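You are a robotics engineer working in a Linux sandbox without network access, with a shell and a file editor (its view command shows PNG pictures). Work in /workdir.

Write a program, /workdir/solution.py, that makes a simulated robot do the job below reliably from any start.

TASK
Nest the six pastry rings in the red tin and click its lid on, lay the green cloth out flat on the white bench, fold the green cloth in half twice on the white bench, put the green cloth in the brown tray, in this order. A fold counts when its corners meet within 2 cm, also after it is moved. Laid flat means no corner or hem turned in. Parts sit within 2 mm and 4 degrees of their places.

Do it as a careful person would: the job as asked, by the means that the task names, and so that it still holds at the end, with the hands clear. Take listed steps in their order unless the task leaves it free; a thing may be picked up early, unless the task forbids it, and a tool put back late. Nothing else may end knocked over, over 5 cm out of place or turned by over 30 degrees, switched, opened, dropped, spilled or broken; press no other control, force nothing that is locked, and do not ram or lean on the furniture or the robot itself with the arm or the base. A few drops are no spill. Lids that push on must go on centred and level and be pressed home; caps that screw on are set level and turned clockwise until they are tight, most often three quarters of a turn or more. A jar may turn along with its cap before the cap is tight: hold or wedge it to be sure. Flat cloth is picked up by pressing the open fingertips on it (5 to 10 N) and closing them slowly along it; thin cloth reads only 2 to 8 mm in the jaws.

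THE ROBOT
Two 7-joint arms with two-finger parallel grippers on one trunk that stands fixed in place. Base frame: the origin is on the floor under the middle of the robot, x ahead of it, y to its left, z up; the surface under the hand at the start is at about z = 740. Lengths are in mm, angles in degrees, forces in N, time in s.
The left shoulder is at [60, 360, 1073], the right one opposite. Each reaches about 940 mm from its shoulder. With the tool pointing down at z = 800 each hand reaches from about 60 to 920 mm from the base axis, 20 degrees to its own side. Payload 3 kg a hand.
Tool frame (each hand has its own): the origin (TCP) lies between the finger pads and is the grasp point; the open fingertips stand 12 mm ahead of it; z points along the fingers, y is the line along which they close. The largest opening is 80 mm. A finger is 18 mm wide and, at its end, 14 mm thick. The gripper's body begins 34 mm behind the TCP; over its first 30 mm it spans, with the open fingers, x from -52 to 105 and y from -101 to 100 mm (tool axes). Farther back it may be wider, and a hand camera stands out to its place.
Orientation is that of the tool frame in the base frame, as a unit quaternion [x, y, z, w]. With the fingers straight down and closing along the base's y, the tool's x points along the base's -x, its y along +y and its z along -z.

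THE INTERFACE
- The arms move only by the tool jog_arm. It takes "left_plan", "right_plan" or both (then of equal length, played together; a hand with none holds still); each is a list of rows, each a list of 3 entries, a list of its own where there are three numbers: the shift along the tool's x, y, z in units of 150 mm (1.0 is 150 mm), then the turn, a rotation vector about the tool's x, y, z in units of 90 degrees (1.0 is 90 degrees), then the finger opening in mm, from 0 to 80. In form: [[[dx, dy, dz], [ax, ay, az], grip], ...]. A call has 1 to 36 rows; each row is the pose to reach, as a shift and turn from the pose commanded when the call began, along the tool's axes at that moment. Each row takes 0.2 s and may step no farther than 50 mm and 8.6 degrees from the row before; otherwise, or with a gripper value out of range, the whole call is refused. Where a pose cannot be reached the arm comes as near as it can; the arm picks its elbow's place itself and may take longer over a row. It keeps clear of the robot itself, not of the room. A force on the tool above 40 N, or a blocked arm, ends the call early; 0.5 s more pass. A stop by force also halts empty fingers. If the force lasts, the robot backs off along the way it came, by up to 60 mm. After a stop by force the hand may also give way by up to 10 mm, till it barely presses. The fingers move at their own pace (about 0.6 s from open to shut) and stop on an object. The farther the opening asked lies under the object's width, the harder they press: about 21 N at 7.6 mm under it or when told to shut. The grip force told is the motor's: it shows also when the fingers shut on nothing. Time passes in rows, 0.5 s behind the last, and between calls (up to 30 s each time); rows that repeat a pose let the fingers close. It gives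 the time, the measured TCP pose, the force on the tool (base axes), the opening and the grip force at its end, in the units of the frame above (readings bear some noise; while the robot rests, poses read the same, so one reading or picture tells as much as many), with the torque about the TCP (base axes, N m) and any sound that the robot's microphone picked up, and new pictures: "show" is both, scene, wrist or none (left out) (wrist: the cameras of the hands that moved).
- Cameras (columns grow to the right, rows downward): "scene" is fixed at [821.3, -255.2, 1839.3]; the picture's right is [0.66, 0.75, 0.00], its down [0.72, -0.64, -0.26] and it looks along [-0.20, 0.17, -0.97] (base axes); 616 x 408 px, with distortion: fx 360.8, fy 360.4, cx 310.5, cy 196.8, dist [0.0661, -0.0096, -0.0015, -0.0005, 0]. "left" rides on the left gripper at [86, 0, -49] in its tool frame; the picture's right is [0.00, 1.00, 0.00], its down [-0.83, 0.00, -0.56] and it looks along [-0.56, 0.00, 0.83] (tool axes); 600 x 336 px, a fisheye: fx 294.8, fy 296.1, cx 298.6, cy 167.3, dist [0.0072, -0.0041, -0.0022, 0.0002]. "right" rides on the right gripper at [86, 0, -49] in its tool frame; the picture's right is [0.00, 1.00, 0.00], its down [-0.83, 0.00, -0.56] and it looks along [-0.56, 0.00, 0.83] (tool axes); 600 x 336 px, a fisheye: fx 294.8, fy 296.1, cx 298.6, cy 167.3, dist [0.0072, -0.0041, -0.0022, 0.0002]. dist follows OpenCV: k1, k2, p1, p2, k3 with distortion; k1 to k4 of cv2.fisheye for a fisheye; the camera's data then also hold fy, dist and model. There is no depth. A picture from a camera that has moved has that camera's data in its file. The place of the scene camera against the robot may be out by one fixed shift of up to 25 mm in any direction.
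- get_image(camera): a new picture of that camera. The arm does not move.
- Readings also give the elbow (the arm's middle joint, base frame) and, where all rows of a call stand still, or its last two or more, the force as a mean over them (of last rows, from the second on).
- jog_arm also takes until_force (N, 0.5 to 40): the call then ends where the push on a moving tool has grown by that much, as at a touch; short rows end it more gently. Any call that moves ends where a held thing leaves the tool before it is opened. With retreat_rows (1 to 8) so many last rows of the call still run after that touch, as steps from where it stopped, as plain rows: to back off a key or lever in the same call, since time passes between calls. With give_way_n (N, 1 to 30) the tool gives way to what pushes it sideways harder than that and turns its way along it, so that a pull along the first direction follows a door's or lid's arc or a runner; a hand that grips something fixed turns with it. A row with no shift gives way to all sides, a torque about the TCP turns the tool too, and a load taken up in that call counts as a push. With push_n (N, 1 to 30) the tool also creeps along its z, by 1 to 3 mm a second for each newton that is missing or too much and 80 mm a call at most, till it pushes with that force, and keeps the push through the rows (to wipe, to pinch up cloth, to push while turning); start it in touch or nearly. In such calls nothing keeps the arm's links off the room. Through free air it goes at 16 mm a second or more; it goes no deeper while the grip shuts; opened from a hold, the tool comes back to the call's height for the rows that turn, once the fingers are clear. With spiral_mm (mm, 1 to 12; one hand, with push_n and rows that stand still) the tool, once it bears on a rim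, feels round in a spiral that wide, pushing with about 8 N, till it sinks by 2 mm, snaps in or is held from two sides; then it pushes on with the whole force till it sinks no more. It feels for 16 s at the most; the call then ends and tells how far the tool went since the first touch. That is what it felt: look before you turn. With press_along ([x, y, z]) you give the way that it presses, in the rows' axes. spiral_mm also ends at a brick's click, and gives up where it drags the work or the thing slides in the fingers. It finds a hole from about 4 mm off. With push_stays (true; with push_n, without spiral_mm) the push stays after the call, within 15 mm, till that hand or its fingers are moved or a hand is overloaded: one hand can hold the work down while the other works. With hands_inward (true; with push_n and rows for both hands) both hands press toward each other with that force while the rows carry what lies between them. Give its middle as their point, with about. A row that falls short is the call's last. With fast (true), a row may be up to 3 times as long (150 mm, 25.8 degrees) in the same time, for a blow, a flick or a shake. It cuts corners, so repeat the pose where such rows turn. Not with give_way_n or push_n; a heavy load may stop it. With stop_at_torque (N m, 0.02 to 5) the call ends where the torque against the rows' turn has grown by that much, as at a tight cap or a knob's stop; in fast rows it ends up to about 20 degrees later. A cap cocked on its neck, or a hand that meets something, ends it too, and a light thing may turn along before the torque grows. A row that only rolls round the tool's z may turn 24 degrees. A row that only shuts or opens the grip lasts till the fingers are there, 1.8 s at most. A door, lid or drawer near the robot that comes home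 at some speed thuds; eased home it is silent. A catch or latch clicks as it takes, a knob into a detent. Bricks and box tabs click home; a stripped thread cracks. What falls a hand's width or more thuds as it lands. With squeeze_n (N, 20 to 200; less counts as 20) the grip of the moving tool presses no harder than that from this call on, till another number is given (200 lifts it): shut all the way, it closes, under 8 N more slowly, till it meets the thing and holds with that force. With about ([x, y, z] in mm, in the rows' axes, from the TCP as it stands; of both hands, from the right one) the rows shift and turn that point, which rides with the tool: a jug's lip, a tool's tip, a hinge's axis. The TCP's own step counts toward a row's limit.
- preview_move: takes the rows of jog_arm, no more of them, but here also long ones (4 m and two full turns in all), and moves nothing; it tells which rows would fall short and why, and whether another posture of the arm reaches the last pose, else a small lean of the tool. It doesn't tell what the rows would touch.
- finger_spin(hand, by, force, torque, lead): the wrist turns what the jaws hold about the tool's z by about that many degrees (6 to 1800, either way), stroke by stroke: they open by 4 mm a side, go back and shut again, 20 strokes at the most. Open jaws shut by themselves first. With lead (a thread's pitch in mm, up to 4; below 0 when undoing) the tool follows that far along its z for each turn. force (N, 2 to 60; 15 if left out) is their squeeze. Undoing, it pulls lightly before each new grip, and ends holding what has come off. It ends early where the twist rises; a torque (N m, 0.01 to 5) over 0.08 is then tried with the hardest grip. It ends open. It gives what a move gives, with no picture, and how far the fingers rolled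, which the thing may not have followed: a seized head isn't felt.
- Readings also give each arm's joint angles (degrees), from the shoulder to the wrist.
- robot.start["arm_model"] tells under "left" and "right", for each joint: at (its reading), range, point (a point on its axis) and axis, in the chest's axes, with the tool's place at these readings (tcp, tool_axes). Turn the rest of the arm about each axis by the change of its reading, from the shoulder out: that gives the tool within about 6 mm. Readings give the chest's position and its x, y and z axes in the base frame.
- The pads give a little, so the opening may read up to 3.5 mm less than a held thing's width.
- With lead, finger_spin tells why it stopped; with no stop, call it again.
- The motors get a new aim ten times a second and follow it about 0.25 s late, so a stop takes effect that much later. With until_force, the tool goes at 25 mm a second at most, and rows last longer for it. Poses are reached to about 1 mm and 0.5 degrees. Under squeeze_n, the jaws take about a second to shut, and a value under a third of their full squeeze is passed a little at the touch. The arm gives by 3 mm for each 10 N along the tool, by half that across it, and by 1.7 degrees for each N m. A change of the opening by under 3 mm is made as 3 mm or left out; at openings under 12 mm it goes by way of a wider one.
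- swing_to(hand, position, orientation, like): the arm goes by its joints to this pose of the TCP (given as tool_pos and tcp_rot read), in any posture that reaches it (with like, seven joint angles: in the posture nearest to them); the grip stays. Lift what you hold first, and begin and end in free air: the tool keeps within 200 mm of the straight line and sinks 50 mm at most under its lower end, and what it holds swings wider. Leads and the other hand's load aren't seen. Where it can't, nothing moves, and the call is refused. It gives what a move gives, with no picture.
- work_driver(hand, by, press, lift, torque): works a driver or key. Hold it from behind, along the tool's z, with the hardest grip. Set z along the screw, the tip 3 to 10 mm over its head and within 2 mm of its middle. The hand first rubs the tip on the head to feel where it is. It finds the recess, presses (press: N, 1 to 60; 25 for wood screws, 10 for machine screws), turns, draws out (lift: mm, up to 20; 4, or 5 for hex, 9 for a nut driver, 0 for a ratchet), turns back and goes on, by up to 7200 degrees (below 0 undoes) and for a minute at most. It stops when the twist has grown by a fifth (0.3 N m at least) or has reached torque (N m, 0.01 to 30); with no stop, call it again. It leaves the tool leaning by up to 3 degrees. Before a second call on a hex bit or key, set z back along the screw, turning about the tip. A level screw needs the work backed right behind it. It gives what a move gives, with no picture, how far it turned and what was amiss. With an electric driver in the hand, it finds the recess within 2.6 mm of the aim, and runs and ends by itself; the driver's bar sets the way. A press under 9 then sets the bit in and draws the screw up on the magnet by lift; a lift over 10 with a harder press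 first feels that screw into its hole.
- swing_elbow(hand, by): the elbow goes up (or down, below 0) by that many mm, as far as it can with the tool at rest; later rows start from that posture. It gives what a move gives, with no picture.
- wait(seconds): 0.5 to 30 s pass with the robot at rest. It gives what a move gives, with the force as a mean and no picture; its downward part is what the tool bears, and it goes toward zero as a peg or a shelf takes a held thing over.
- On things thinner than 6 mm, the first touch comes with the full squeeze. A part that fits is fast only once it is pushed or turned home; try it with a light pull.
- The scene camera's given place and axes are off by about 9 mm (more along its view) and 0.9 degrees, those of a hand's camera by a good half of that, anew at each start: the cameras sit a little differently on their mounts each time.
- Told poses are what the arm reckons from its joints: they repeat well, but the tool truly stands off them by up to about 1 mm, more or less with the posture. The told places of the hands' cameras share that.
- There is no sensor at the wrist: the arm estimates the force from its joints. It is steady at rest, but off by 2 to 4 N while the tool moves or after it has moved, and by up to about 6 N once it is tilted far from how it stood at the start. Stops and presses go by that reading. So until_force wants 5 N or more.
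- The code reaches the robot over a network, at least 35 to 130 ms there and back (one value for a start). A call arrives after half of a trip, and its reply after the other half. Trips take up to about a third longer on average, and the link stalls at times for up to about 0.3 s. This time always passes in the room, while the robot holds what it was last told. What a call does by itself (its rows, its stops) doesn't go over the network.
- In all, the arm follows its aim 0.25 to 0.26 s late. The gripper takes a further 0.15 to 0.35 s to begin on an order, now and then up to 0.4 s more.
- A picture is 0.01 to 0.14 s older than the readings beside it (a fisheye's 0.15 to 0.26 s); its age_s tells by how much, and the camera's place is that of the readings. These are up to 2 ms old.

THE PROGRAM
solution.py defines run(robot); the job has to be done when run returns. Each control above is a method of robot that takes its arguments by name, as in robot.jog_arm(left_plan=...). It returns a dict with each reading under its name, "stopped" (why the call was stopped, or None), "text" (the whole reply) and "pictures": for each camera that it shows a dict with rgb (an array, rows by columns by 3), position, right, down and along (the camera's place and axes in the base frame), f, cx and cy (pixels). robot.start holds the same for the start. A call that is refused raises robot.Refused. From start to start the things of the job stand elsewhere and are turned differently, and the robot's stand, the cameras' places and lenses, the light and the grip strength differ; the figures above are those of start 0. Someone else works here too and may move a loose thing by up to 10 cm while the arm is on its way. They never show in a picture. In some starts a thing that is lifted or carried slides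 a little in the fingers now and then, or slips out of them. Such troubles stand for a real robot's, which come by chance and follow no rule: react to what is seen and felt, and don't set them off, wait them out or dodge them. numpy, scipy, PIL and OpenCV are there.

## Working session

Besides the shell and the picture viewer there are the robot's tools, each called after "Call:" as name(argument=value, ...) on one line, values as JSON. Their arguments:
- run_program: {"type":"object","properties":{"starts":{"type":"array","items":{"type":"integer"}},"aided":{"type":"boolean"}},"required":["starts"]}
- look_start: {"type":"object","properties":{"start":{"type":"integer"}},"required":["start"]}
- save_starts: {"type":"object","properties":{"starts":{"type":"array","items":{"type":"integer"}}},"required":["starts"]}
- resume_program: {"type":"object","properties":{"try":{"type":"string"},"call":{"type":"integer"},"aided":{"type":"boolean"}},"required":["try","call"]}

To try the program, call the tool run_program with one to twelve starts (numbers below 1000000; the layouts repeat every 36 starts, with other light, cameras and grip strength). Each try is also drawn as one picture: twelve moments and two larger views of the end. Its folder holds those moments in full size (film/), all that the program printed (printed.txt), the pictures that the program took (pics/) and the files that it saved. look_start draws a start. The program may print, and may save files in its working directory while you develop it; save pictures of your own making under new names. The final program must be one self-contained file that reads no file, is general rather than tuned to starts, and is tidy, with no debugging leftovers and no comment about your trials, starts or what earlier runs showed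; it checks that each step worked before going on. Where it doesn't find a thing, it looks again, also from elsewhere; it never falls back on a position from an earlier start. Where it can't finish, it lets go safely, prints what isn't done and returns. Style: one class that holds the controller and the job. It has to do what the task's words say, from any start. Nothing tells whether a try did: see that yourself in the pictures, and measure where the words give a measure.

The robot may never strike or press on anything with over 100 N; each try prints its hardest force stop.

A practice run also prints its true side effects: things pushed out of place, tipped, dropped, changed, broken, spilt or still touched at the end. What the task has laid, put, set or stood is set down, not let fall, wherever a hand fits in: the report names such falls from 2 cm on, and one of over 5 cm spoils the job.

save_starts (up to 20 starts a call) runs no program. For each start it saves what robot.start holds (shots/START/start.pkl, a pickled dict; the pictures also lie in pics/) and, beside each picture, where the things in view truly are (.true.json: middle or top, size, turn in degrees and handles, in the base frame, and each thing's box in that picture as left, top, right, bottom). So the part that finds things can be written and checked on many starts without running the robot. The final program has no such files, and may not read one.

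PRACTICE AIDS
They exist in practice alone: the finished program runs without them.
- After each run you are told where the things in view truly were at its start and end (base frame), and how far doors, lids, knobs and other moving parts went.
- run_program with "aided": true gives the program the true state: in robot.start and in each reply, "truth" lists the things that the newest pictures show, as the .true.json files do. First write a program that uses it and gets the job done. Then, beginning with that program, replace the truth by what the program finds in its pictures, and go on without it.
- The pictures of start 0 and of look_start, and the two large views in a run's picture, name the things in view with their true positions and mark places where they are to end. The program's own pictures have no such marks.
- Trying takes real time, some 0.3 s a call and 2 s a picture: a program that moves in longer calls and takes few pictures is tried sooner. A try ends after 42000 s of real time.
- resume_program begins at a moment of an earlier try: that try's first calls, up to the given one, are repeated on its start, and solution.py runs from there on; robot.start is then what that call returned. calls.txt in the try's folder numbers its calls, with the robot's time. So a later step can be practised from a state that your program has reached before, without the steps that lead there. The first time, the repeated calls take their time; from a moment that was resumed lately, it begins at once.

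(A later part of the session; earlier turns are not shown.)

```bash
cd /workdir && cat src/10_head.py src/30_control.py
```

```text
"""Nest the pastry rings, close the tin, then spread, fold and stow the cloth.

Lengths are in mm and angles in degrees, in the robot's base frame.  A pose is
[x, y, z, yaw, tilt, roll]: all angles zero is the tool pointing down with its
camera on the robot's side, and a positive tilt raises the camera's side.
"""
from collections import namedtuple
from contextlib import suppress
from itertools import combinations
from types import SimpleNamespace

import cv2
import numpy as np
from scipy.ndimage import gaussian_filter1d, minimum_filter1d
from scipy.optimize import least_squares
from scipy.spatial.transform import Rotation

LEFT, RIGHT = "left", "right"
HANDS = (LEFT, RIGHT)
SIDE = {LEFT: 1, RIGHT: -1}
OTHER = {LEFT: RIGHT, RIGHT: LEFT}
DOWN = np.diag([-1.0, 1.0, -1.0])
UP = np.array([0.0, 0.0, 1.0])

BENCH_Z = 740.0
TIP = 12.0                  # fingertips ahead of the TCP
CAMERA = np.array([86.0, 0.0, -49.0])       # a hand's camera, in its tool frame
TILTS = (0, 10, 19, 27)     # a leaning hand reaches farther
TIN_FLOOR = 3.0
LID_SEAT = 10.0             # the closed lid's lower edge above the bench
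KNOB_TOP = 49.0
KNOB = 22.0
SAFE_Z = 880.0              # a hand at this height clears all that lies on the bench

LENGTH, BREADTH = 490.0, 350.0      # of the cloth
DIAGONAL = float(np.hypot(LENGTH, BREADTH))
PRESS_Z = BENCH_Z + TIP     # the TCP when the fingertips touch the bench
CORNER_DEPTH = 34.0         # how far from its tip a corner is pinched
INSET = CORNER_DEPTH / np.sqrt(2)       # and how far that is from its hems
MARGIN = 11.0               # how far the lower layer stands out at one corner after the first fold
CORNER_OPENING = 46.0
STRIDE = 68.0               # how far the arms can swing the cloth in one row
LAYER = 2.0                 # the height that a layer of cloth adds
LEAST_GAP = 1.3             # between fingers that hold cloth
TRAY = (320.0, 250.0)
TRAY_FLOOR_Z, TRAY_RIM_Z = BENCH_Z + 4, BENCH_Z + 30

CELL = 2.0                  # maps of the bench: rows along x, columns along y
MAP_ORIGIN = np.array([150.0, -760.0])
MAP_SHAPE = (460, 720)

# Hue range and least saturation of each colour, after white balance.
COLOURS = {
    "teal": (168, 205, 0.25), "pink": (322, 352, 0.22), "orange": (11, 29, 0.42),
    "yellow": (33, 58, 0.30), "green": (95, 134, 0.20), "purple": (245, 290, 0.20),
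    "red": (349, 372, 0.26), "brown": (0, 34, 0.19), "cloth": (115, 166, 0.17),
}
# Colour, radius and height of the round things; for the tin, of its red band.
ROUND = {
    "teal": ("teal", 11.4, 30.0), "pink": ("pink", 14.8, 30.0),
    "orange": ("orange", 18.3, 30.0), "yellow": ("yellow", 21.8, 30.0),
    "green": ("green", 25.3, 30.0), "purple": ("purple", 28.8, 30.0),
    "lid": ("red", 36.4, 28.4), "tin": ("red", 36.1, 10.3),
}
RINGS = ("teal", "pink", "orange", "yellow", "green", "purple")

# Both hands at once: their middle, the heading of the line from the right hand to the left,
# their distance, how far each is turned toward the other, and how far both lean about the line.
Pair = namedtuple("Pair", "x y z line span left_toe right_toe pitch", defaults=(90.0, 90.0, 0.0))

# How a corner is held for a fold: how far the hand is turned toward the other, its opening, how far it
# stands from the side, and, to take the cloth and to let go, how far from the hem and how far it leans.
Grip = namedtuple("Grip", "toe opening side taking leaving")
ONE_LAYER = Grip(45, CORNER_OPENING, INSET, (INSET, 0.0), (INSET, 0.0))
OPEN_SIDE = Grip(90, 57.0, 22, (41.5, -1.5), (68, 0.0))
CREASE_SIDE = Grip(90, 55.0, 15, (42.5, 0.0), (68, 0.3))


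class Failed(Exception):
    """A step of the job could not be done."""


# ---------------------------------------------------------------- geometry

def unit(v):
    v = np.asarray(v, float)
    return v / np.maximum(np.linalg.norm(v, axis=-1, keepdims=True), 1e-9)


def heading(v):
    return float(np.degrees(np.arctan2(v[1], v[0])))


def direction(angle):
    return np.array([np.cos(np.radians(angle)), np.sin(np.radians(angle))])


def across(v):
    """The plane vector v turned a quarter turn to the left."""
    return np.array([-v[1], v[0]])


def wrap(angle, period=360.0):
    return (angle + period / 2) % period - period / 2


def pose_at(xy, z, yaw=0.0, tilt=0.0, roll=0.0):
    return np.array([xy[0], xy[1], z, yaw, tilt, roll], float)


def raised(pose, z):
    return np.r_[pose[:2], z, pose[3:]]


def shifted(pose, by):
    return pose + np.r_[by, np.zeros(6 - len(by))]


def tool_axes(pose):
    """The tool's axes in the base frame, as columns."""
    (sa, sb, sc), (ca, cb, cc) = np.sin(np.radians(pose[3:])), np.cos(np.radians(pose[3:]))
    return np.array([[ca * cb, ca * sb * sc - sa * cc, ca * sb * cc + sa * sc],
                     [sa * cb, sa * sb * sc + ca * cc, sa * sb * cc - ca * sc],
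                     [-sb, cb * sc, cb * cc]]) @ DOWN


def turned(pose, pivot, angle):
    """A pose leaned by an angle about a level axis through its TCP."""
    turn = Rotation.from_rotvec(np.r_[pivot, 0.0] * angle, degrees=True).as_matrix()
    yaw, tilt, roll = Rotation.from_matrix(turn @ tool_axes(pose) @ DOWN).as_euler("ZYX", degrees=True)
    return np.r_[pose[:3], pose[3] + wrap(yaw - pose[3]), tilt, roll]


def underside(pose):
    """The height of the lowest corner of the gripper's body."""
    body = np.array([[x, y, -34.0] for x in (-52, 105) for y in (-100, 100)])
    return pose[2] + (body @ tool_axes(pose)[2]).min()


# ---------------------------------------------------------------- pictures

def lens_angle(shot, theta):
    k, t2 = shot.dist, theta * theta
    return theta * (1 + t2 * (k[0] + t2 * (k[1] + t2 * (k[2] + t2 * k[3]))))


def project(shot, points):
    """Pixels at which a hand camera sees points."""
    local = (np.asarray(points, float) - shot.eye) @ shot.axes.T
    radial = np.maximum(np.hypot(local[..., 0], local[..., 1]), 1e-9)
    scale = lens_angle(shot, np.minimum(np.arctan2(radial, local[..., 2]), 1.6)) / radial
    return local[..., :2] * scale[..., None] * shot.focal + shot.centre


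def unproject(shot, pixels, z):
    """Where the rays through pixels meet the level z."""
    plane = (np.asarray(pixels, float) - shot.centre) / shot.focal
    seen = np.maximum(np.linalg.norm(plane, axis=-1), 1e-9)
    theta = seen
    for _ in range(4):
        theta = theta + seen - lens_angle(shot, theta)
    rays = np.concatenate([plane * (np.sin(theta) / seen)[..., None],
                           np.cos(theta)[..., None]], axis=-1) @ shot.axes
    return shot.eye + rays * ((z - shot.eye[2]) / np.minimum(rays[..., 2:], -1e-3))


def sample(image, pixels, outside=0.0):
    """An image's values at pixels, interpolated."""
    flat = np.asarray(pixels, np.float32).reshape(-1, 2)
    rows = np.resize(flat, (-(-len(flat) // 512), 512, 2))
    values = cv2.remap(image, rows, None, cv2.INTER_LINEAR,
                       borderMode=cv2.BORDER_CONSTANT, borderValue=outside)
    return values.ravel()[:len(flat)].reshape(np.shape(pixels)[:-1])


def correct_mount(shot, offset):
    """Applies a calibration: the mount's shift and turn, and how far blur moves an edge."""
    shot.eye = shot.told_eye + offset[:3] @ shot.told_axes
    shot.axes = Rotation.from_rotvec(offset[3:6], degrees=True).as_matrix() @ shot.told_axes
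    shot.fringe = offset[6]


def bench_tint(rgb):
    """The colour cast of a picture that shows mostly bench."""
    pixels = rgb[20:240:4, 60:-60:4].reshape(-1, 3).astype(np.float32) + 1
    pixels = pixels[pixels.mean(axis=1) > np.percentile(pixels.mean(axis=1), 55)]
    return np.median(pixels / pixels.mean(axis=1, keepdims=True), axis=0)


def make_shot(picture, hand, pose, gap, tint, offset):
    """A hand camera's picture, white-balanced, with its geometry and blind spots."""
    rgb = cv2.GaussianBlur(picture["rgb"].astype(np.float32), (0, 0), 0.7) / tint
    hsv = cv2.cvtColor((rgb / 255).astype(np.float32), cv2.COLOR_RGB2HSV)
    light = (picture["rgb"] / (255 * tint)).astype(np.float32) ** 2.2
    shot = SimpleNamespace(
        purity=cv2.GaussianBlur(np.ptp(light, axis=2), (0, 0), 0.7) * 400,
        hand=hand, pose=pose, hue=hsv[..., 0], saturation=hsv[..., 1],
        chroma=np.ptp(rgb, axis=2).astype(np.float32), grey=rgb.mean(axis=2).astype(np.float32),
        told_eye=np.array(picture["position"], float),
        told_axes=np.array([picture["right"], picture["down"], picture["along"]], float),
        focal=np.array([picture["f"], picture["fy"]]), dist=picture["dist"],
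        centre=np.array([picture["cx"], picture["cy"]]), masks={}, lookups={})
    correct_mount(shot, offset)
    blind = np.zeros(shot.hue.shape, np.uint8)
    for side in (-1, 1):
        finger = np.array([[x, side * (gap / 2 + y), z] for x in (-11, 11)
                           for y, z in ((0, 13), (15, 13), (0, -14), (20, -6), (42, -34))])
        hull = cv2.convexHull(project(shot, pose[:3] + finger @ tool_axes(pose).T).astype(np.int32))
        cv2.fillConvexPoly(blind, hull, 1)
    blind = cv2.dilate(blind, np.ones((3, 3), np.uint8), iterations=5 if offset.any() else 16)
    rows, columns = np.indices(blind.shape)
    blind[np.hypot(columns - shot.centre[0], rows - shot.centre[1]) > 305] = 1
    shot.visible = (1 - blind).astype(np.float32)
    return shot


def colour_mask(shot, colour):
    if colour not in shot.masks:
        low, high, saturation = COLOURS[colour]
        mask = ((shot.hue - low) % 360 < high - low) & (shot.saturation > saturation)
        shot.masks[colour] = (mask & (shot.chroma > 5)).astype(np.float32)
    return shot.masks[colour]


def to_cells(xy):
    """Map pixels (column, row) of places on the bench."""
    return ((np.asarray(xy)[..., :2] - MAP_ORIGIN) / CELL)[..., ::-1]


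def to_bench(cells):
    return np.asarray(cells, float)[..., ::-1] * CELL + MAP_ORIGIN


def map_of(shot, image, z=BENCH_Z + 2):
    """An image of a shot, laid out on the bench's map."""
    if z not in shot.lookups:
        xy = to_bench(np.indices(MAP_SHAPE)[::-1].transpose(1, 2, 0))
        shot.lookups[z] = project(shot, np.dstack([xy, np.full(MAP_SHAPE, z)])).astype(np.float32)
    return cv2.remap(image, shot.lookups[z], None, cv2.INTER_LINEAR)


def disc(size):
    return cv2.getStructuringElement(cv2.MORPH_ELLIPSE, (size, size))


# ---------------------------------------------------------------- round things

def label(name):
    return name + " ring" if name in RINGS else name


def width(name):
    """How wide a thing is where it is held."""
    return KNOB if name == "lid" else 2 * ROUND[name][1]


def hold_height(name):
    """The TCP above the foot of a held thing."""
    return 47.0 if name == "lid" else 32.0


def close_views(grasp):
    """Poses above a grasp, to either side, from which the camera sees the thing's wall well."""
    axes = tool_axes(grasp)
    behind = np.linalg.norm((axes @ CAMERA)[:2])
    aside = np.sqrt(max(0.0, (84 + 1.2 * grasp[4]) ** 2 - behind ** 2))
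    return [shifted(grasp, side * axes[:, 1] + 48 * UP) for side in {-aside, aside}]


def sight(shot, point):
    """The level direction in which a camera sees a point."""
    return unit((point - shot.eye) * [1, 1, 0])


def cross_bearings(shots, readings, point=None):
    """A vector, and the error along the line of sight that its readings in several shots share."""
    sights = [sight(shot, readings[0] if point is None else point) for shot in shots]
    terms = np.vstack([np.c_[np.eye(3), along] for along in sights])
    solution = np.linalg.lstsq(terms, np.ravel(readings), rcond=None)[0]
    return np.r_[solution[:2], readings[0][2]], solution[3]


def outline(shot, name, foot, axis=UP):
    """Points on a round thing's silhouette, from its foot, and their normals in the picture."""
    _, radius, height = ROUND[name]
    first = unit(np.cross(axis, [0.3, 1.0, 0.7]))
    angles = np.linspace(0, 2 * np.pi, 64, endpoint=False)[:, None]
    radial = np.cos(angles) * first + np.sin(angles) * np.cross(axis, first)
    view = shot.eye - foot
    along = view @ axis
    facing = radial @ view > radius
    on_foot = facing if along > 0 else ~facing
    on_top = ~facing if along > height else facing
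    if 0 < along <= height:
        on_foot = on_top = facing
    if name == "tin":
        on_top = np.zeros_like(facing)
    nested = name in RINGS and abs(foot[2] - BENCH_Z - TIN_FLOOR) < 1e-6
    if nested:                              # the tin hides the lower part of the wall
        on_foot = np.zeros_like(facing)
    points = [radial[on_foot] * radius, radial[on_top] * radius + axis * height]
    tangents = [np.cross(axis, radial[on_foot]), np.cross(axis, radial[on_top])]
    level = view - along * axis
    if np.linalg.norm(level) > radius + 1:
        cosine = radius / np.linalg.norm(level)
        steps = np.arange(17.5 if nested else 2.5, height - 1, 3.0)[:, None]
        for side in (-1, 1):
            edge = cosine * unit(level) + side * np.sqrt(1 - cosine ** 2) * np.cross(axis, unit(level))
            points.append(edge * radius + steps * axis)
            tangents.append(np.tile(axis, (len(steps), 1)))
    points, tangents = np.vstack(points), np.vstack(tangents)
    pixels = project(shot, foot + points)
    normals = unit(project(shot, foot + points + 0.2 * tangents) - pixels)[:, ::-1] * [1, -1]
    outward = pixels - project(shot, foot + axis * height / 2)
    return points, normals * np.sign((normals * outward).sum(axis=1))[:, None]


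def find_edges(shot, name, foot, axis=UP, reach=4.0):
    """Pairs a thing's silhouette with the edges of its colour in the picture."""
    points, normals = outline(shot, name, foot, axis)
    if len(points) < 8:
        return SimpleNamespace(points=points[:0], normals=normals[:0], pixels=normals[:0], seen=0)
    pixels = project(shot, foot + points)
    steps = np.arange(-reach - 3, reach + 3.1, 0.5)
    lines = pixels[:, None] + steps[:, None] * normals[:, None]
    seen = sample(shot.visible, lines[:, [len(steps) // 2 - 6, len(steps) // 2 + 6]]).min(axis=1) > 0.9
    total = np.cumsum(sample(colour_mask(shot, ROUND[name][0]), lines), axis=1)
    drop = (2 * total[:, 4:-4] - total[:, :-8] - total[:, 8:]) / 4
    best = np.argmax(drop - 0.02 * np.abs(steps[4:-4]), axis=1)
    rows = np.arange(len(points))
    chroma = sample(shot.purity, lines)
    window = np.clip(best[:, None] + np.arange(-1, 9), 0, len(steps) - 2)
    fall = np.maximum(chroma[rows[:, None], window] - chroma[rows[:, None], window + 1], 0) ** 2
    shift = ((steps[window] + 0.25) * fall).sum(axis=1) / np.maximum(fall.sum(axis=1), 1e-6)
    found = pixels + shift[:, None] * normals
    good = seen & (drop[rows, best] > 0.5) & (fall.sum(axis=1) > 0.02) & (sample(shot.visible, found) > 0.9)
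    return SimpleNamespace(points=points[good], normals=normals[good], pixels=found[good],
                           seen=int(seen.sum()))


def edge_errors(shot, edges, foot, turn=None):
    points = edges.points if turn is None else edges.points @ turn.T
    return ((project(shot, foot + points) - edges.pixels) * edges.normals).sum(axis=1) + shot.fringe


def fit_round(shot, name, foot, shifts=np.eye(3)[:2], axis=UP, hinges=(), reaches=(6, 3, 2)):
    """Fits a round thing's silhouette; it may shift along `shifts` and turn about `hinges`."""
    foot, count = np.array(foot, float), len(shifts)
    hinges = np.reshape(hinges, (-1, 3))
    # The last unknown swells the silhouette: light and shade move a colour's edge a little.
    stiffness = np.r_[np.full(count + len(hinges), 0.03), 4.0 if count == 3 or name == "tin" else 0.8]

    def turn(x):
        return Rotation.from_rotvec(x[count:-1] @ hinges, degrees=True).as_matrix()

    def errors(x):
        return np.r_[edge_errors(shot, edges, foot + x[:count] @ shifts, turn(x)) + x[-1], stiffness * x]

    for reach in reaches:
        edges = find_edges(shot, name, foot, axis, reach)
        if len(edges.points) < 10:
            return SimpleNamespace(foot=foot, axis=axis, match=0.0, count=0)
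        result = least_squares(errors, np.zeros(len(stiffness)), loss="soft_l1", f_scale=0.4, max_nfev=15)
        foot, axis = foot + result.x[:count] @ shifts, turn(result.x) @ axis
    pixel = np.linalg.norm(foot - shot.eye) / shot.focal[0]
    close = int((np.abs(result.fun[:len(edges.points)]) < max(1.1, 0.55 / pixel)).sum())
    match = close / max(edges.seen, 24) if abs(result.x[-1]) < 1.3 + 0.7 / pixel else 0.0
    return SimpleNamespace(foot=foot, axis=axis, match=match, count=close)


def detect_round(shot, name, z=BENCH_Z):
    """Fits of an upright round thing at the patches of its colour, the best first."""
    colour, radius, height = ROUND[name]
    mask = colour_mask(shot, colour)
    patches = cv2.dilate((mask * shot.visible).astype(np.uint8), np.ones((3, 3), np.uint8))
    _, _, stats, centres = cv2.connectedComponentsWithStats(patches)
    span = np.linspace(-1, 1, 21) * (radius + 15)
    grid = np.stack(np.meshgrid(span, span, [0.0]), axis=-1).reshape(-1, 3)
    fits = []
    for index in 1 + np.argsort(-stats[1:, cv2.CC_STAT_AREA])[:5]:
        guess = np.r_[unproject(shot, centres[index], z + height / 2)[:2], z]
        if stats[index, cv2.CC_STAT_AREA] < 30 or np.linalg.norm(guess - shot.eye) > 850:
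            continue
        points, normals = outline(shot, name, guess)
        if len(points) < 8:
            continue
        pixels = project(shot, guess + grid[:, None] + points[::2])
        margin = max(1.2, 0.6 * (span[1] - span[0]) * shot.focal[0] / np.linalg.norm(guess - shot.eye))
        score = (sample(mask, pixels - margin * normals[::2])
                 * (1 - sample(mask, pixels + margin * normals[::2], 1.0))).sum(axis=1)
        fit = fit_round(shot, name, guess + grid[np.argmax(score)], reaches=(3 * margin + 2, 3, 2))
        if name == "tin" and sample(mask, project(shot, fit.foot + 20 * UP)) > 0.5:
            continue
        if fit.match > 0.45:
            fits.append(fit)
    return sorted(fits, key=lambda fit: -fit.match)


def detect_lying(shot, name):
    """The best fit of a ring that lies on its side, or None."""
    colour, radius, height = ROUND[name]
    mask = (colour_mask(shot, colour) * shot.visible).astype(np.uint8)
    _, _, stats, centres = cv2.connectedComponentsWithStats(cv2.dilate(mask, np.ones((5, 5), np.uint8)))
    fits = []
    for index in 1 + np.argsort(-stats[1:, cv2.CC_STAT_AREA])[:2]:
        middle = unproject(shot, centres[index], BENCH_Z + radius)
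        if stats[index, cv2.CC_STAT_AREA] > 80 and np.linalg.norm(middle - shot.eye) < 600:
            for angle in range(0, 180, 20):
                axis = np.r_[direction(angle), 0.0]
                fits.append(fit_round(shot, name, middle - axis * height / 2, axis=axis, hinges=[UP],
                                      reaches=(12, 6, 3, 2)))
    return max((fit for fit in fits if fit.match > 0.65), key=lambda fit: fit.match, default=None)


def hide_round(shot, name, foot, axis):
    """Marks what a round thing covers in a picture as not visible."""
    hull = cv2.convexHull(project(shot, foot + outline(shot, name, foot, axis)[0]).astype(np.int32))
    cv2.fillConvexPoly(shot.visible, hull, 0.0)
    cv2.polylines(shot.visible, [hull], True, 0.0, 5)


def adjust_mounts(shots, places, offsets):
    """Refines the cameras' mounts and the things' places together, from many views."""
    names, hands = list(places), sorted({shot.hand for shot in shots})
    prior = np.tile([0.1] * 3 + [1.0] * 4, len(hands))
    x = np.r_[np.ravel([offsets[hand] for hand in hands]), np.ravel([places[n][:2] for n in names])]

    def unpack(x):
        mounts = dict(zip(hands, x[:len(prior)].reshape(-1, 7)))
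        for shot in shots:
            correct_mount(shot, mounts[shot.hand])
        return mounts, {n: np.r_[xy, BENCH_Z] for n, xy in zip(names, x[len(prior):].reshape(-1, 2))}

    def errors(x):
        feet = unpack(x)[1]
        return np.concatenate([edge_errors(shot, edges, feet[name]) for shot, name, edges in pairs]
                              + [prior * x[:len(prior)], 0.01 * (x - first)])

    for slack in (25, 6):
        feet, pairs, first = unpack(x)[1], [], x.copy()
        for shot in shots:
            for name in names:
                fit = fit_round(shot, name, feet[name], reaches=(12, 4, 2))
                if fit.match > 0.6 and name != "tin" and np.linalg.norm(fit.foot - feet[name]) < slack:
                    pairs.append((shot, name, find_edges(shot, name, fit.foot, reach=2)))
        result = least_squares(errors, x, loss="soft_l1", f_scale=0.5, max_nfev=30, x_scale="jac")
        x = result.x
    return unpack(x)


class Job:
    """The robot's controller and the job."""

    def __init__(self, robot):
        self.robot = robot
        self.state = robot.start
        chest = np.array(self.state["chest position"])
        self.shoulder = {h: chest + self.state["arm_model"][h]["point"][0] for h in HANDS}
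        self.grip = {hand: 80.0 for hand in HANDS}
        self.mount = {hand: np.zeros(7) for hand in HANDS}
        self.tint = {}
        self.places = {}
        self.nested = []
        self.pile = np.zeros((0, 2))
        self.load = {hand: None for hand in HANDS}
        self.hold = np.zeros(3)
        self.off_centre = {hand: 0.0 for hand in HANDS}
        self.tin_bias = 0.0
        self.snapped = False
        self.near_edge = self.left_edge = None
        self.work = self.cloth = self.tray = self.tray_home = None

    # ------------------------------------------------------------ arms

    def pose(self, hand):
        """The hand's pose, with its yaw unwound as far as the wrist is."""
        position = np.array(self.state[hand + "_tool_pos"], float)
        axes = Rotation.from_quat(self.state[hand + "_tcp_rot"]).as_matrix()
        yaw, tilt, roll = Rotation.from_matrix(axes @ DOWN).as_euler("ZYX", degrees=True)
        wound = self.bearing(hand, position) + SIDE[hand] * self.state[hand + "_joint angles"][6]
        return np.r_[position, wound + wrap(yaw - wound), tilt, roll]

    def gap(self, hand):
        return self.state[hand + "_finger_gap"]

    def bearing(self, hand, xy):
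        return heading(xy[:2] - self.shoulder[hand][:2])

    def slack(self, hand, pose):
        """How far a pose lies within the arm's reach and the wrist's range; below 0, outside."""
        axis = tool_axes(pose)[:, 2]
        wrist = pose[:3] - 207 * axis - self.shoulder[hand]
        depth = wrist @ axis
        span = np.hypot(np.linalg.norm(wrist - depth * axis) - 88, depth)
        twist = SIDE[hand] * (pose[3] - self.bearing(hand, pose))
        return min(712 - span, span - 245, 2 * (twist + 192), 2 * (102 - twist))

    def path_slack(self, hand, poses):
        return min(self.slack(hand, a + (b - a) * t) for a, b in zip(poses, poses[1:])
                   for t in np.linspace(0, 1, 9)[1:])

    def move(self, paths, speed=220.0, dwell=0, **options):
        """Takes hands through lists of poses together; tells whether they got there."""
        poses = {hand: [self.pose(hand)] for hand in paths}
        for goals in zip(*paths.values()):
            steps = [goal - poses[hand][-1] for hand, goal in zip(paths, goals)]
            count = int(np.ceil(max(max(np.linalg.norm(step[:3]) / min(0.2 * speed, 48),
                                        (np.linalg.norm(step[3:5]) + abs(step[5])) / 8, 1e-3)
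                                    for step in steps)))
            for hand, step in zip(paths, steps):
                start = poses[hand][-1]
                poses[hand] += [start + step * (i + 1) / count for i in range(count)]
        poses = {hand: rows[1:] + rows[-1:] * dwell for hand, rows in poses.items()}
        for first in range(0, max(len(next(iter(poses.values()))) - 1, 1), 35):
            chunk = {hand: rows[first:first + 36] for hand, rows in poses.items()}
            self.jog({hand: self.rows(hand, rows) for hand, rows in chunk.items()}, **options)
            if self.state["stopped"] or any(np.linalg.norm(self.pose(hand)[:3] - rows[-1][:3]) > 16
                                            for hand, rows in chunk.items()):
                return False
        return True

    def rows(self, hand, poses):
        here = self.pose(hand)
        axes = tool_axes(here)
        return [[((pose[:3] - here[:3]) @ axes / 150).tolist(),
                 (Rotation.from_matrix(axes.T @ tool_axes(pose)).as_rotvec(degrees=True) / 90).tolist(),
                 self.grip[hand]] for pose in poses]

    def jog(self, plans, **options):
        try:
            self.state = self.robot.jog_arm(**{h + "_plan": rows for h, rows in plans.items()}, **options)
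        except self.robot.Refused as refusal:
            raise Failed(f"a move was refused: {refusal}") from refusal
        self.snapped |= any(line.startswith("heard") and ("snap" in line or "click" in line)
                            for line in self.state["text"].splitlines())

    def go(self, hand, *poses, **options):
        return self.move({hand: poses}, **options)

    def settle(self, hand, pose):
        """Goes to a pose close by, as exactly as the arm can."""
        for _ in range(3):
            self.go(hand, pose, speed=120, dwell=1)
            if np.linalg.norm(self.pose(hand)[:2] - pose[:2]) < 0.4:
                break

    def fingers(self, hands, *openings, **options):
        """Takes the fingers through these openings while the hands stand still."""
        openings = [float(np.clip(opening, 0, 80)) for opening in openings]
        self.jog({hand: [[[0, 0, 0], [0, 0, 0], opening] for opening in openings] for hand in hands},
                 **options)
        self.grip.update({hand: openings[-1] for hand in hands})

    def route(self, hand, start, goal, z):
        """Poses that lead from start to goal at the height z or above, within reach."""
        ends = [raised(start, max(start[2], z)), raised(goal, max(goal[2], z))]
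        routes = [ends]
        bearings = [self.bearing(hand, end) for end in ends]
        for radius in (560, 460, 660):
            easy = [np.r_[self.shoulder[hand][:2] + radius * direction(bearing), end[2:]]
                    for bearing, end in zip(bearings, ends)]
            routes.append([ends[0], *easy, ends[1]])
        return max(routes, key=lambda poses: min(self.path_slack(hand, poses), 0)) + [goal]

    def travel(self, hand, goal, z=SAFE_Z, **options):
        poses = self.route(hand, self.pose(hand), goal, z)
        moving = [b for a, b in zip([self.pose(hand)] + poses, poses) if np.abs(b - a).max() > 1]
        return self.go(hand, *(moving or [goal]), **options)

    def park(self, hand):
        """Takes a hand out of the other's way."""
        rest = pose_at([400, SIDE[hand] * 470], 1060)
        if np.linalg.norm(self.pose(hand) - rest) > 10:
            self.travel(hand, rest)
            self.straighten(hand)

    def straighten(self, hand):
        """Brings the elbow back on top if it has wandered off."""
        joints = self.state[hand + "_joint angles"]
        if abs(joints[2]) > 45 or abs(joints[4]) > 60:
            pose = self.pose(hand)
            bearing = self.bearing(hand, pose)
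            like = [-SIDE[hand] * bearing, 0, 0, 135, 0, 45, SIDE[hand] * (pose[3] - bearing)]
            try:
                self.state = self.robot.swing_to(
                    hand=hand, position=pose[:3].tolist(),
                    orientation=self.state[hand + "_tcp_rot"], like=[float(q) for q in like])
            except self.robot.Refused:
                pass

    # ------------------------------------------------------------ cameras

    def shoot(self, hand):
        picture = self.robot.get_image(camera=hand)["pictures"][hand]
        if hand not in self.tint:
            self.tint[hand] = bench_tint(picture["rgb"])
        return make_shot(picture, hand, self.pose(hand), self.gap(hand), self.tint[hand], self.mount[hand])

    def look_from(self, hand, pose, z=SAFE_Z):
        self.travel(hand, pose, z, dwell=3)
        return self.shoot(hand)

    def view_pose(self, hand, xy, height, yaw=0.0):
        """A pose within reach from which the camera, about this high, has xy in mid view."""
        for tilt in (30, 20, 10, 0, -10):
            pose = pose_at(xy, BENCH_Z, yaw, tilt)
            axes = tool_axes(pose)
            ray = axes @ unit([-0.5, 0.0, 0.866])
            pose[:3] += ray * height / ray[2] - axes @ CAMERA
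            if self.slack(hand, pose) > 15:
                return pose
        middle = self.shoulder[hand][:2] + 520 * direction(self.bearing(hand, pose))
        if np.linalg.norm(middle - xy) < 30:
            return pose_at(middle, 1000, 0, 20)
        return self.view_pose(hand, xy + 30 * unit(middle - xy), height, yaw)
```

```bash
cd /workdir && cat src/20_cloth_vision.py src/50_room.py
```

```text
# ---------------------------------------------------------------- the cloth in pictures

def colour_map(shots, colour, z=BENCH_Z + 2):
    """The map cells that have a colour, and those that are seen at all."""
    seen = sum(map_of(shot, shot.visible, z) for shot in shots)
    coloured = sum(map_of(shot, colour_mask(shot, colour) * shot.visible, z) for shot in shots)
    mask = (coloured > np.maximum(0.5 * seen, 0.3)).astype(np.uint8)
    mask = cv2.morphologyEx(cv2.morphologyEx(mask, cv2.MORPH_OPEN, disc(3)), cv2.MORPH_CLOSE, disc(3))
    return mask, seen > 0.5


def border(mask):
    """The outline, anticlockwise in even steps, of a map's largest patch; None if that is small."""
    contours = cv2.findContours(mask, cv2.RETR_EXTERNAL, cv2.CHAIN_APPROX_NONE)[0]
    contour = max(contours, key=cv2.contourArea, default=None)
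    if contour is None or cv2.contourArea(contour) * CELL ** 2 < 4000:
        return None
    points = to_bench(contour[:, 0])
    points = gaussian_filter1d(points, 1.2, axis=0, mode="wrap")
    if area(points) < 0:
        points = points[::-1]
    closed = np.vstack([points, points[:1]])
    run = np.r_[0, np.cumsum(np.linalg.norm(np.diff(closed, axis=0), axis=1))]
    steps = np.arange(0, run[-1] - 1, CELL)
    points = np.c_[np.interp(steps, run, closed[:, 0]), np.interp(steps, run, closed[:, 1])]
    tangents = unit(np.roll(points, -2, axis=0) - np.roll(points, 2, axis=0))
    return points + 0.45 * CELL * tangents[:, ::-1] * [1, -1]


def cross(a, b):
    return a[..., 0] * b[..., 1] - a[..., 1] * b[..., 0]


def area(points):
    return cross(points, np.roll(points, -1, axis=0)).sum() / 2


def fit_line(points):
    """A point on the line through these points, and its direction from the first to the last."""
    middle = points.mean(axis=0)
    along = np.linalg.svd(points - middle)[2][0]
    return middle, along * np.sign((points[-1] - points[0]) @ along)


def meet(first, second):
    """Where two lines cross."""
    return first[0] + first[1] * cross(second[0] - first[0], second[1]) / cross(first[1], second[1])


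def find_corners(points):
    """The jutting corners of an outline."""
    ahead, behind = (unit(np.roll(points, -step, axis=0) - points) for step in (14, -14))
    angles = np.degrees(np.arctan2(cross(ahead, behind), (ahead * behind).sum(axis=1))) % 360
    corners = []
    for index in np.flatnonzero((angles < 135) & (angles == minimum_filter1d(angles, 29, mode="wrap"))):
        sides = [np.take(points, index + way * np.arange(3, 22), axis=0, mode="wrap") for way in (1, -1)]
        lines = [fit_line(side) for side in sides]
        angle = np.degrees(np.arccos(np.clip(lines[0][1] @ lines[1][1], -1, 1)))
        apex = meet(*lines) if 25 < angle < 150 else points[index]
        blunt = float(np.linalg.norm(apex - points[index]))
        rough = max(np.abs(cross(side - line[0], line[1])).max() for side, line in zip(sides, lines))
        corners.append(SimpleNamespace(
            tip=apex if blunt < 5 else points[index], angle=angle, blunt=blunt,
            inward=unit(ahead[index] + behind[index]), flaw=blunt + rough + abs(angle - 90) / 4))
    return corners


def nearest(points, places):
    """The points of an outline that are nearest to some places."""
    return points[np.linalg.norm(points - np.asarray(places)[..., None, :], axis=-1).argmin(axis=-1)]


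def depth_in(points, xy):
    """How far a place lies inside an outline; below 0, outside."""
    return cv2.pointPolygonTest(points.astype(np.float32), (float(xy[0]), float(xy[1])), True)


def fit_rectangle(points, snap=24.0):
    """The four straight sides that fit an outline; its corners go anticlockwise, a long side first.

    Where the outline has a sharp corner close by, that is taken.
    """
    box = cv2.boxPoints(cv2.minAreaRect(points.astype(np.float32))).astype(float)
    box = box if area(box) > 0 else box[::-1]
    box = np.roll(box, -int(np.linalg.norm(box[1] - box[0]) < np.linalg.norm(box[2] - box[1])), axis=0)
    lines = [fit_line(nearest(points, np.linspace(a, b, 40)[3:-3])) for a, b in zip(box, np.roll(box, -1, axis=0))]
    corners = box
    if all(cross(lines[i - 1][1], lines[i][1]) > 0.8 for i in range(4)):
        corners = np.array([meet(lines[i - 1], lines[i]) for i in range(4)])
    sharp = [corner for corner in find_corners(points) if abs(corner.angle - 90) < 20 and corner.blunt < 7]
    matches = [[corner.tip for corner in sharp if np.linalg.norm(corner.tip - xy) < snap] for xy in corners]
    corners = np.array([tips[0] if tips else xy for tips, xy in zip(matches, corners)])
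    sides = np.roll(corners, -1, axis=0) - corners
    return SimpleNamespace(
        corners=corners, middle=corners.mean(axis=0), axis=wrap(heading(sides[0] - sides[2]), 180),
        lengths=np.linalg.norm(sides[::2], axis=1), breadths=np.linalg.norm(sides[1::2], axis=1),
        rough=max(abs(depth_in(corners, xy)) for xy in points[::3]), sharp=all(matches),
        blunt=np.linalg.norm(nearest(points, corners) - corners, axis=1).max())


def measures(rectangle, length, breadth, under, over):
    """Whether an outline is a clean rectangle whose sides are this long, within a margin."""
    errors = np.r_[rectangle.lengths - length, rectangle.breadths - breadth]
    return -under < errors.min() and errors.max() < over and rectangle.rough < 14 and rectangle.blunt < 20


def lies_flat(points):
    """Whether an outline is that of the whole cloth, with no corner or hem turned in."""
    rectangle = fit_rectangle(points)
    return area(points) > 0.94 * LENGTH * BREADTH and measures(rectangle, LENGTH, BREADTH, 12, 20) and rectangle.sharp


def ahead(pair, distance, z):
    """A pair shifted forward, square to its line, and set at a height."""
    x, y = np.array(pair[:2]) + distance * direction(pair.line - 90)
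    return pair._replace(x=x, y=y, z=z)


def splay(span):
    """The tilt that keeps the wrists apart when the hands are this close."""
    return float(np.clip((span - 260) / 5, -12, 0))


def inward(line, hand, toe=45.0):
    """The way into the cloth from the corner that a hand holds, if the cloth lies ahead of this line."""
    return direction(line - 90 - SIDE[hand] * toe)


def rear_corners(points, line):
    """The corners of a rectangle's rear side, which runs along about this line, and that side's heading."""
    corners = fit_rectangle(points).corners
    tips = {hand: corners[np.argmin(corners @ inward(line, hand))] for hand in HANDS}
    return tips, pair_between(tips[LEFT], tips[RIGHT], line).line


def corner_near(shot, xy, way, reach, z=BENCH_Z + 2):
    """The corner of the cloth that lies near a place and leads about this way into the cloth."""
    points = border(colour_map([shot], "cloth", z)[0])
    corners = [corner for corner in ([] if points is None else find_corners(points))
               if corner.inward @ way > 0.85 and np.linalg.norm(corner.tip - xy) < reach]
    if not corners:
        raise Failed("a corner of the cloth is not where it should be")
    return min(corners, key=lambda corner: np.linalg.norm(corner.tip - xy))


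def pair_between(left, right, line):
    """The pair with its fingertips on the bench at these places, along about this line."""
    return Pair(*(left + right) / 2, PRESS_Z, line + wrap(heading(left - right) - line), np.linalg.norm(left - right))


def corner_at(points, xy, way):
    """The corner of an outline near a place that leads about this way into it, or else its blunt end there."""
    corners = [corner for corner in find_corners(points)
               if corner.angle < 112 and corner.inward @ way > 0.6 and np.linalg.norm(corner.tip - xy) < 45]
    if corners:
        return min(corners, key=lambda corner: np.linalg.norm(corner.tip - xy))
    depth = next((depth for depth in range(-20, 200, 2) if depth_in(points, xy + depth * way) > 0), 200)
    return SimpleNamespace(tip=xy + (depth - 6) * way, inward=way, flaw=15 + abs(depth) / 2)


def edge_between(points, corners):
    """An edge of the cloth; its way is 1 if the cloth lies on the robot's side of it, else -1."""
    left, right = sorted(corners, key=lambda corner: -corner.tip[1])
    return SimpleNamespace(
        corners={LEFT: left, RIGHT: right}, flaw=left.flaw + right.flaw,
        length=np.linalg.norm(left.tip - right.tip), line=heading(left.tip - right.tip),
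        way=np.sign(cross(left.tip - right.tip, points.mean(axis=0) - right.tip)))


def open_edges(points):
    """The long edges of a cloth that lies nearly open."""
    box = fit_rectangle(points, snap=0).corners
    ways = unit(unit(np.roll(box, 1, axis=0) - box) + unit(np.roll(box, -1, axis=0) - box))
    corners = [corner_at(points, xy, way) for xy, way in zip(box, ways)]
    return [edge_between(points, corners[:2]), edge_between(points, corners[2:])]


def crossing_edges(points):
    """The long edges of a cloth that lies folded along its diagonal.

    Each runs from one of two peaks, past the notch between them, to the farther end of the fold.
    """
    hull = cv2.convexHull(points.astype(np.float32))[:, 0].astype(float)
    ends = np.array(max(combinations(hull, 2), key=lambda pair: np.linalg.norm(pair[1] - pair[0])))
    along = unit(ends[1] - ends[0])
    runs, heights = (points - ends.mean(axis=0)) @ along, np.abs(cross(along, points - ends[0]))
    depths = np.array([depth_in(hull, xy) for xy in points]) * (heights > 110) * (np.abs(runs) < 110)
    notch, edges = np.argmax(depths), []
    for end, side in ((ends[0], 1), (ends[1], -1)):
        tall = heights * (side * (runs - runs[notch]) >= 0 if depths[notch] > 8 else 1)
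        peak = points[tall > tall.max() - 4].mean(axis=0)
        inner = points[np.linalg.norm(points - end, axis=1) < 60].mean(axis=0)
        edge = edge_between(points, [corner_at(points, peak, unit(unit(ends - peak).sum(axis=0))),
                                     corner_at(points, end, unit(inner - end))])
        edge.notch, edge.onward = points[notch], unit(unit(end - points[notch]) + unit(points[notch] - peak))
        if tall.max() > 150 and edge.length > 380:
            edges.append(edge)
    return edges


def seam_contrast(shot, start, along):
    """How dark a line a picture shows on the cloth, from near a place on in about this direction."""
    steps, offsets = np.arange(0, 90, 2.0), np.arange(-22, 22.1, 1.0)
    contrasts = []
    for angle in np.arange(-12, 12.1, 1.5) + heading(along):
        xy = start + steps[:, None, None] * direction(angle) + offsets[:, None] * across(direction(angle))
        pixels = project(shot, np.dstack([xy, np.full(xy.shape[:2], BENCH_Z + 4)]))
        light = np.log(sample(shot.grey, pixels) + 1)
        cloth = sample(colour_mask(shot, "cloth") * shot.visible, pixels) > 0.9
        darkness = (light[:, :-8] + light[:, 8:]) / 2 - light[:, 4:-4]
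        contrasts.append((darkness * cloth[:, :-8] * cloth[:, 8:]).mean(axis=0).max())
    return max(contrasts)


def has_moved(shot, points):
    """Whether a picture shows cloth well outside an earlier outline."""
    mask = colour_map([shot], "cloth")[0] & colour_map([shot], "cloth", BENCH_Z + 24)[0]
    around = np.zeros_like(mask)
    cv2.circle(around, tuple(int(v) for v in to_cells(shot.pose)), int(260 / CELL), 1, -1)
    cv2.fillPoly(around, [to_cells(points).astype(np.int32)], 0)
    return cv2.morphologyEx(mask & around, cv2.MORPH_OPEN, disc(7)).sum() * CELL ** 2 > 1200


# ---------------------------------------------------------------- the bench and the tray in pictures

def bench_edge(shots, start, outward):
    """Where the bench ends, going from a place on it in a direction."""
    steps = np.arange(0, 560, CELL)
    xy = start + steps[:, None, None] * outward + np.arange(-150, 151, 10)[:, None] * across(outward)
    strength = np.zeros(len(steps) - 6)
    for shot in shots:
        pixels = project(shot, np.dstack([xy, np.full(xy.shape[:2], BENCH_Z)]))
        grey, chroma, seen = (sample(image, pixels) for image in (shot.grey, shot.chroma, shot.visible))
        change = (np.abs(grey[6:] - grey[:-6]) + np.abs(chroma[6:] - chroma[:-6])) / (grey[:-6] + 10)
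        strength = np.maximum(strength, np.median(change * (seen[6:] * seen[:-6] > 0.9), axis=1))
    return start + steps[np.argmax(strength > min(0.7 * strength.max(), 0.3))] * outward


def detect_tray(shot):
    """The rectangle of the tray's rim, or None."""
    mask = colour_map([shot], "brown", TRAY_RIM_Z)[0]
    _, labels, stats, _ = cv2.connectedComponentsWithStats(cv2.morphologyEx(mask, cv2.MORPH_CLOSE, disc(7)))
    for index in 1 + np.argsort(-stats[1:, cv2.CC_STAT_AREA])[:4]:
        points = border((labels == index).astype(np.uint8))
        if points is not None:
            rectangle = fit_rectangle(points, snap=0)
            if np.abs([rectangle.lengths - TRAY[0], rectangle.breadths - TRAY[1]]).max() < 22:
                rectangle.axis = 45 + wrap(rectangle.axis - 45, 180)
                return rectangle
    return None

    # ------------------------------------------------------------ making room

    def slide_tin(self, xy):
        """Takes the closed tin by its knob and shifts it, barely off the bench, without turning it."""
        for _ in range(6):
            hand, foot = self.tin_hand(), self.seat("lid")
            if np.linalg.norm(foot[:2] - xy) < 12:
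                return
            self.park(OTHER[hand])
            grasps = [pose_at(foot, foot[2] + hold_height("lid"), self.bearing(hand, foot) + SIDE[hand] * twist, tilt)
                      for tilt in TILTS for twist in sorted(range(-180, 91, 15), key=abs)]
            grasp = max(grasps, key=lambda pose: min(8, self.slack(hand, self.close_view(hand, pose)), self.path_slack(
                hand, [shifted(pose, 50 * UP), pose, np.r_[xy, pose[2:]], np.r_[xy, pose[2] + 50, pose[3:]]])))
            self.grip[hand] = KNOB + 16
            fits = detect_round(self.look_from(hand, self.close_view(hand, grasp)), "lid", foot[2])
            if not fits:
                self.places["lid"] = self.places["tin"]
                self.find_again("lid")
            self.places["tin"] = np.r_[(fits[0].foot if fits else self.places["lid"])[:2], BENCH_Z]
            if fits and np.linalg.norm(fits[0].foot - foot) < 12:
                grasp[:2] = fits[0].foot[:2]
                self.shift_tin(hand, grasp, xy)
        raise Failed("the tin could not be shifted")

    def shift_tin(self, hand, grasp, xy):
        self.go(hand, shifted(grasp, 45 * UP), shifted(grasp, 20 * UP), speed=150)
        try:
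            self.grasp(hand, "lid", grasp, self.seat("lid"))
        except Failed:
            return self.release(hand)
        start = shifted(self.pose(hand), 2 * UP)
        goal = np.r_[xy, start[2:]]
        ease = np.r_[unit(goal - start)[:2], 0.0] * min(6, np.linalg.norm(goal - start) / 8)
        if self.go(hand, start, shifted(start, ease), shifted(start, 3 * ease), shifted(goal, -3 * ease),
                   shifted(goal, -ease), goal, speed=100):
            self.go(hand, shifted(goal, -5 * UP), until_force=6)
        self.places["tin"] = np.r_[self.pose(hand)[:2], BENCH_Z]
        return self.release(hand)

    def find_tray(self):
        """Looks for the tray, first where it was last seen."""
        spots = [(x, y) for y in (-420, -200) for x in (560, 420, 700)]
        self.grip[RIGHT] = 80.0
        for xy in ([] if self.tray is None else [self.tray.middle]) + spots:
            for _ in range(2):
                tray = detect_tray(self.look_from(RIGHT, self.view_pose(RIGHT, np.array(xy, float), 440)))
                if tray is None:
                    break
                if np.linalg.norm(tray.middle - xy) < 70:
                    self.tray = tray
                    return
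                xy = tray.middle
        raise Failed("the tray is not found")

    def slide_tray(self, xy, axis):
        """Takes the tray by a long rim and slides it to a place, with its long sides at this heading.

        It turns at the right end of the bench and goes to and from the middle on the far side.
        """
        self.park(LEFT)
        for _ in range(5):
            self.find_tray()
            start, goal = np.r_[self.tray.middle, self.tray.axis], np.r_[xy, axis]
            if np.linalg.norm(goal[:2] - start[:2]) < 10 and abs(goal[2] - start[2]) < 4:
                return
            right, left = sorted((start, goal), key=lambda place: place[1])
            bend = np.r_[left[0], right[1], left[2]] if left[1] - right[1] > 100 else (start + goal) / 2
            places = [start + share * (bend - start) for share in (0, 0.04, 0.15, 0.36, 0.57, 0.78, 0.95)]
            places += [bend + share * (goal - bend) for share in (0.05, 0.22, 0.43, 0.64, 0.85, 0.96, 1)]
            path = [pose_at(place[:2] + (TRAY[1] / 2 - 1) * across(direction(place[2])), TRAY_RIM_Z + 2, place[2])
                    for place in places]
            self.grip[RIGHT] = 24.0
            self.travel(RIGHT, shifted(path[0], 24 * UP), z=830, dwell=2)
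            if self.go(RIGHT, path[0], until_force=6):
                self.fingers([RIGHT], 0, 0)
                if self.gap(RIGHT) > LEAST_GAP and self.go(RIGHT, *path[1:], speed=100):
                    self.tray.middle = xy
                self.fingers([RIGHT], 16, 16)
            self.go(RIGHT, shifted(self.pose(RIGHT), 50 * UP), speed=150)
        raise Failed("the tray could not be slid")

    def make_room(self):
        """Chooses where on the bench to work on the cloth, and takes the tin out of the way."""
        self.park(LEFT)
        self.find_tray()
        self.tray_home = (self.tray.middle, self.tray.axis)
        self.work = np.array([max(self.near_edge + 190, 600), max(self.tray.corners[:, 1].max() + 345, 20)])
        self.cloth = self.work
        aside = np.array([730, self.left_edge - 80])
        if self.places["tin"][1] < aside[1] - 30 or self.places["tin"][0] < aside[0] - 100:
            self.slide_tin(aside)
```

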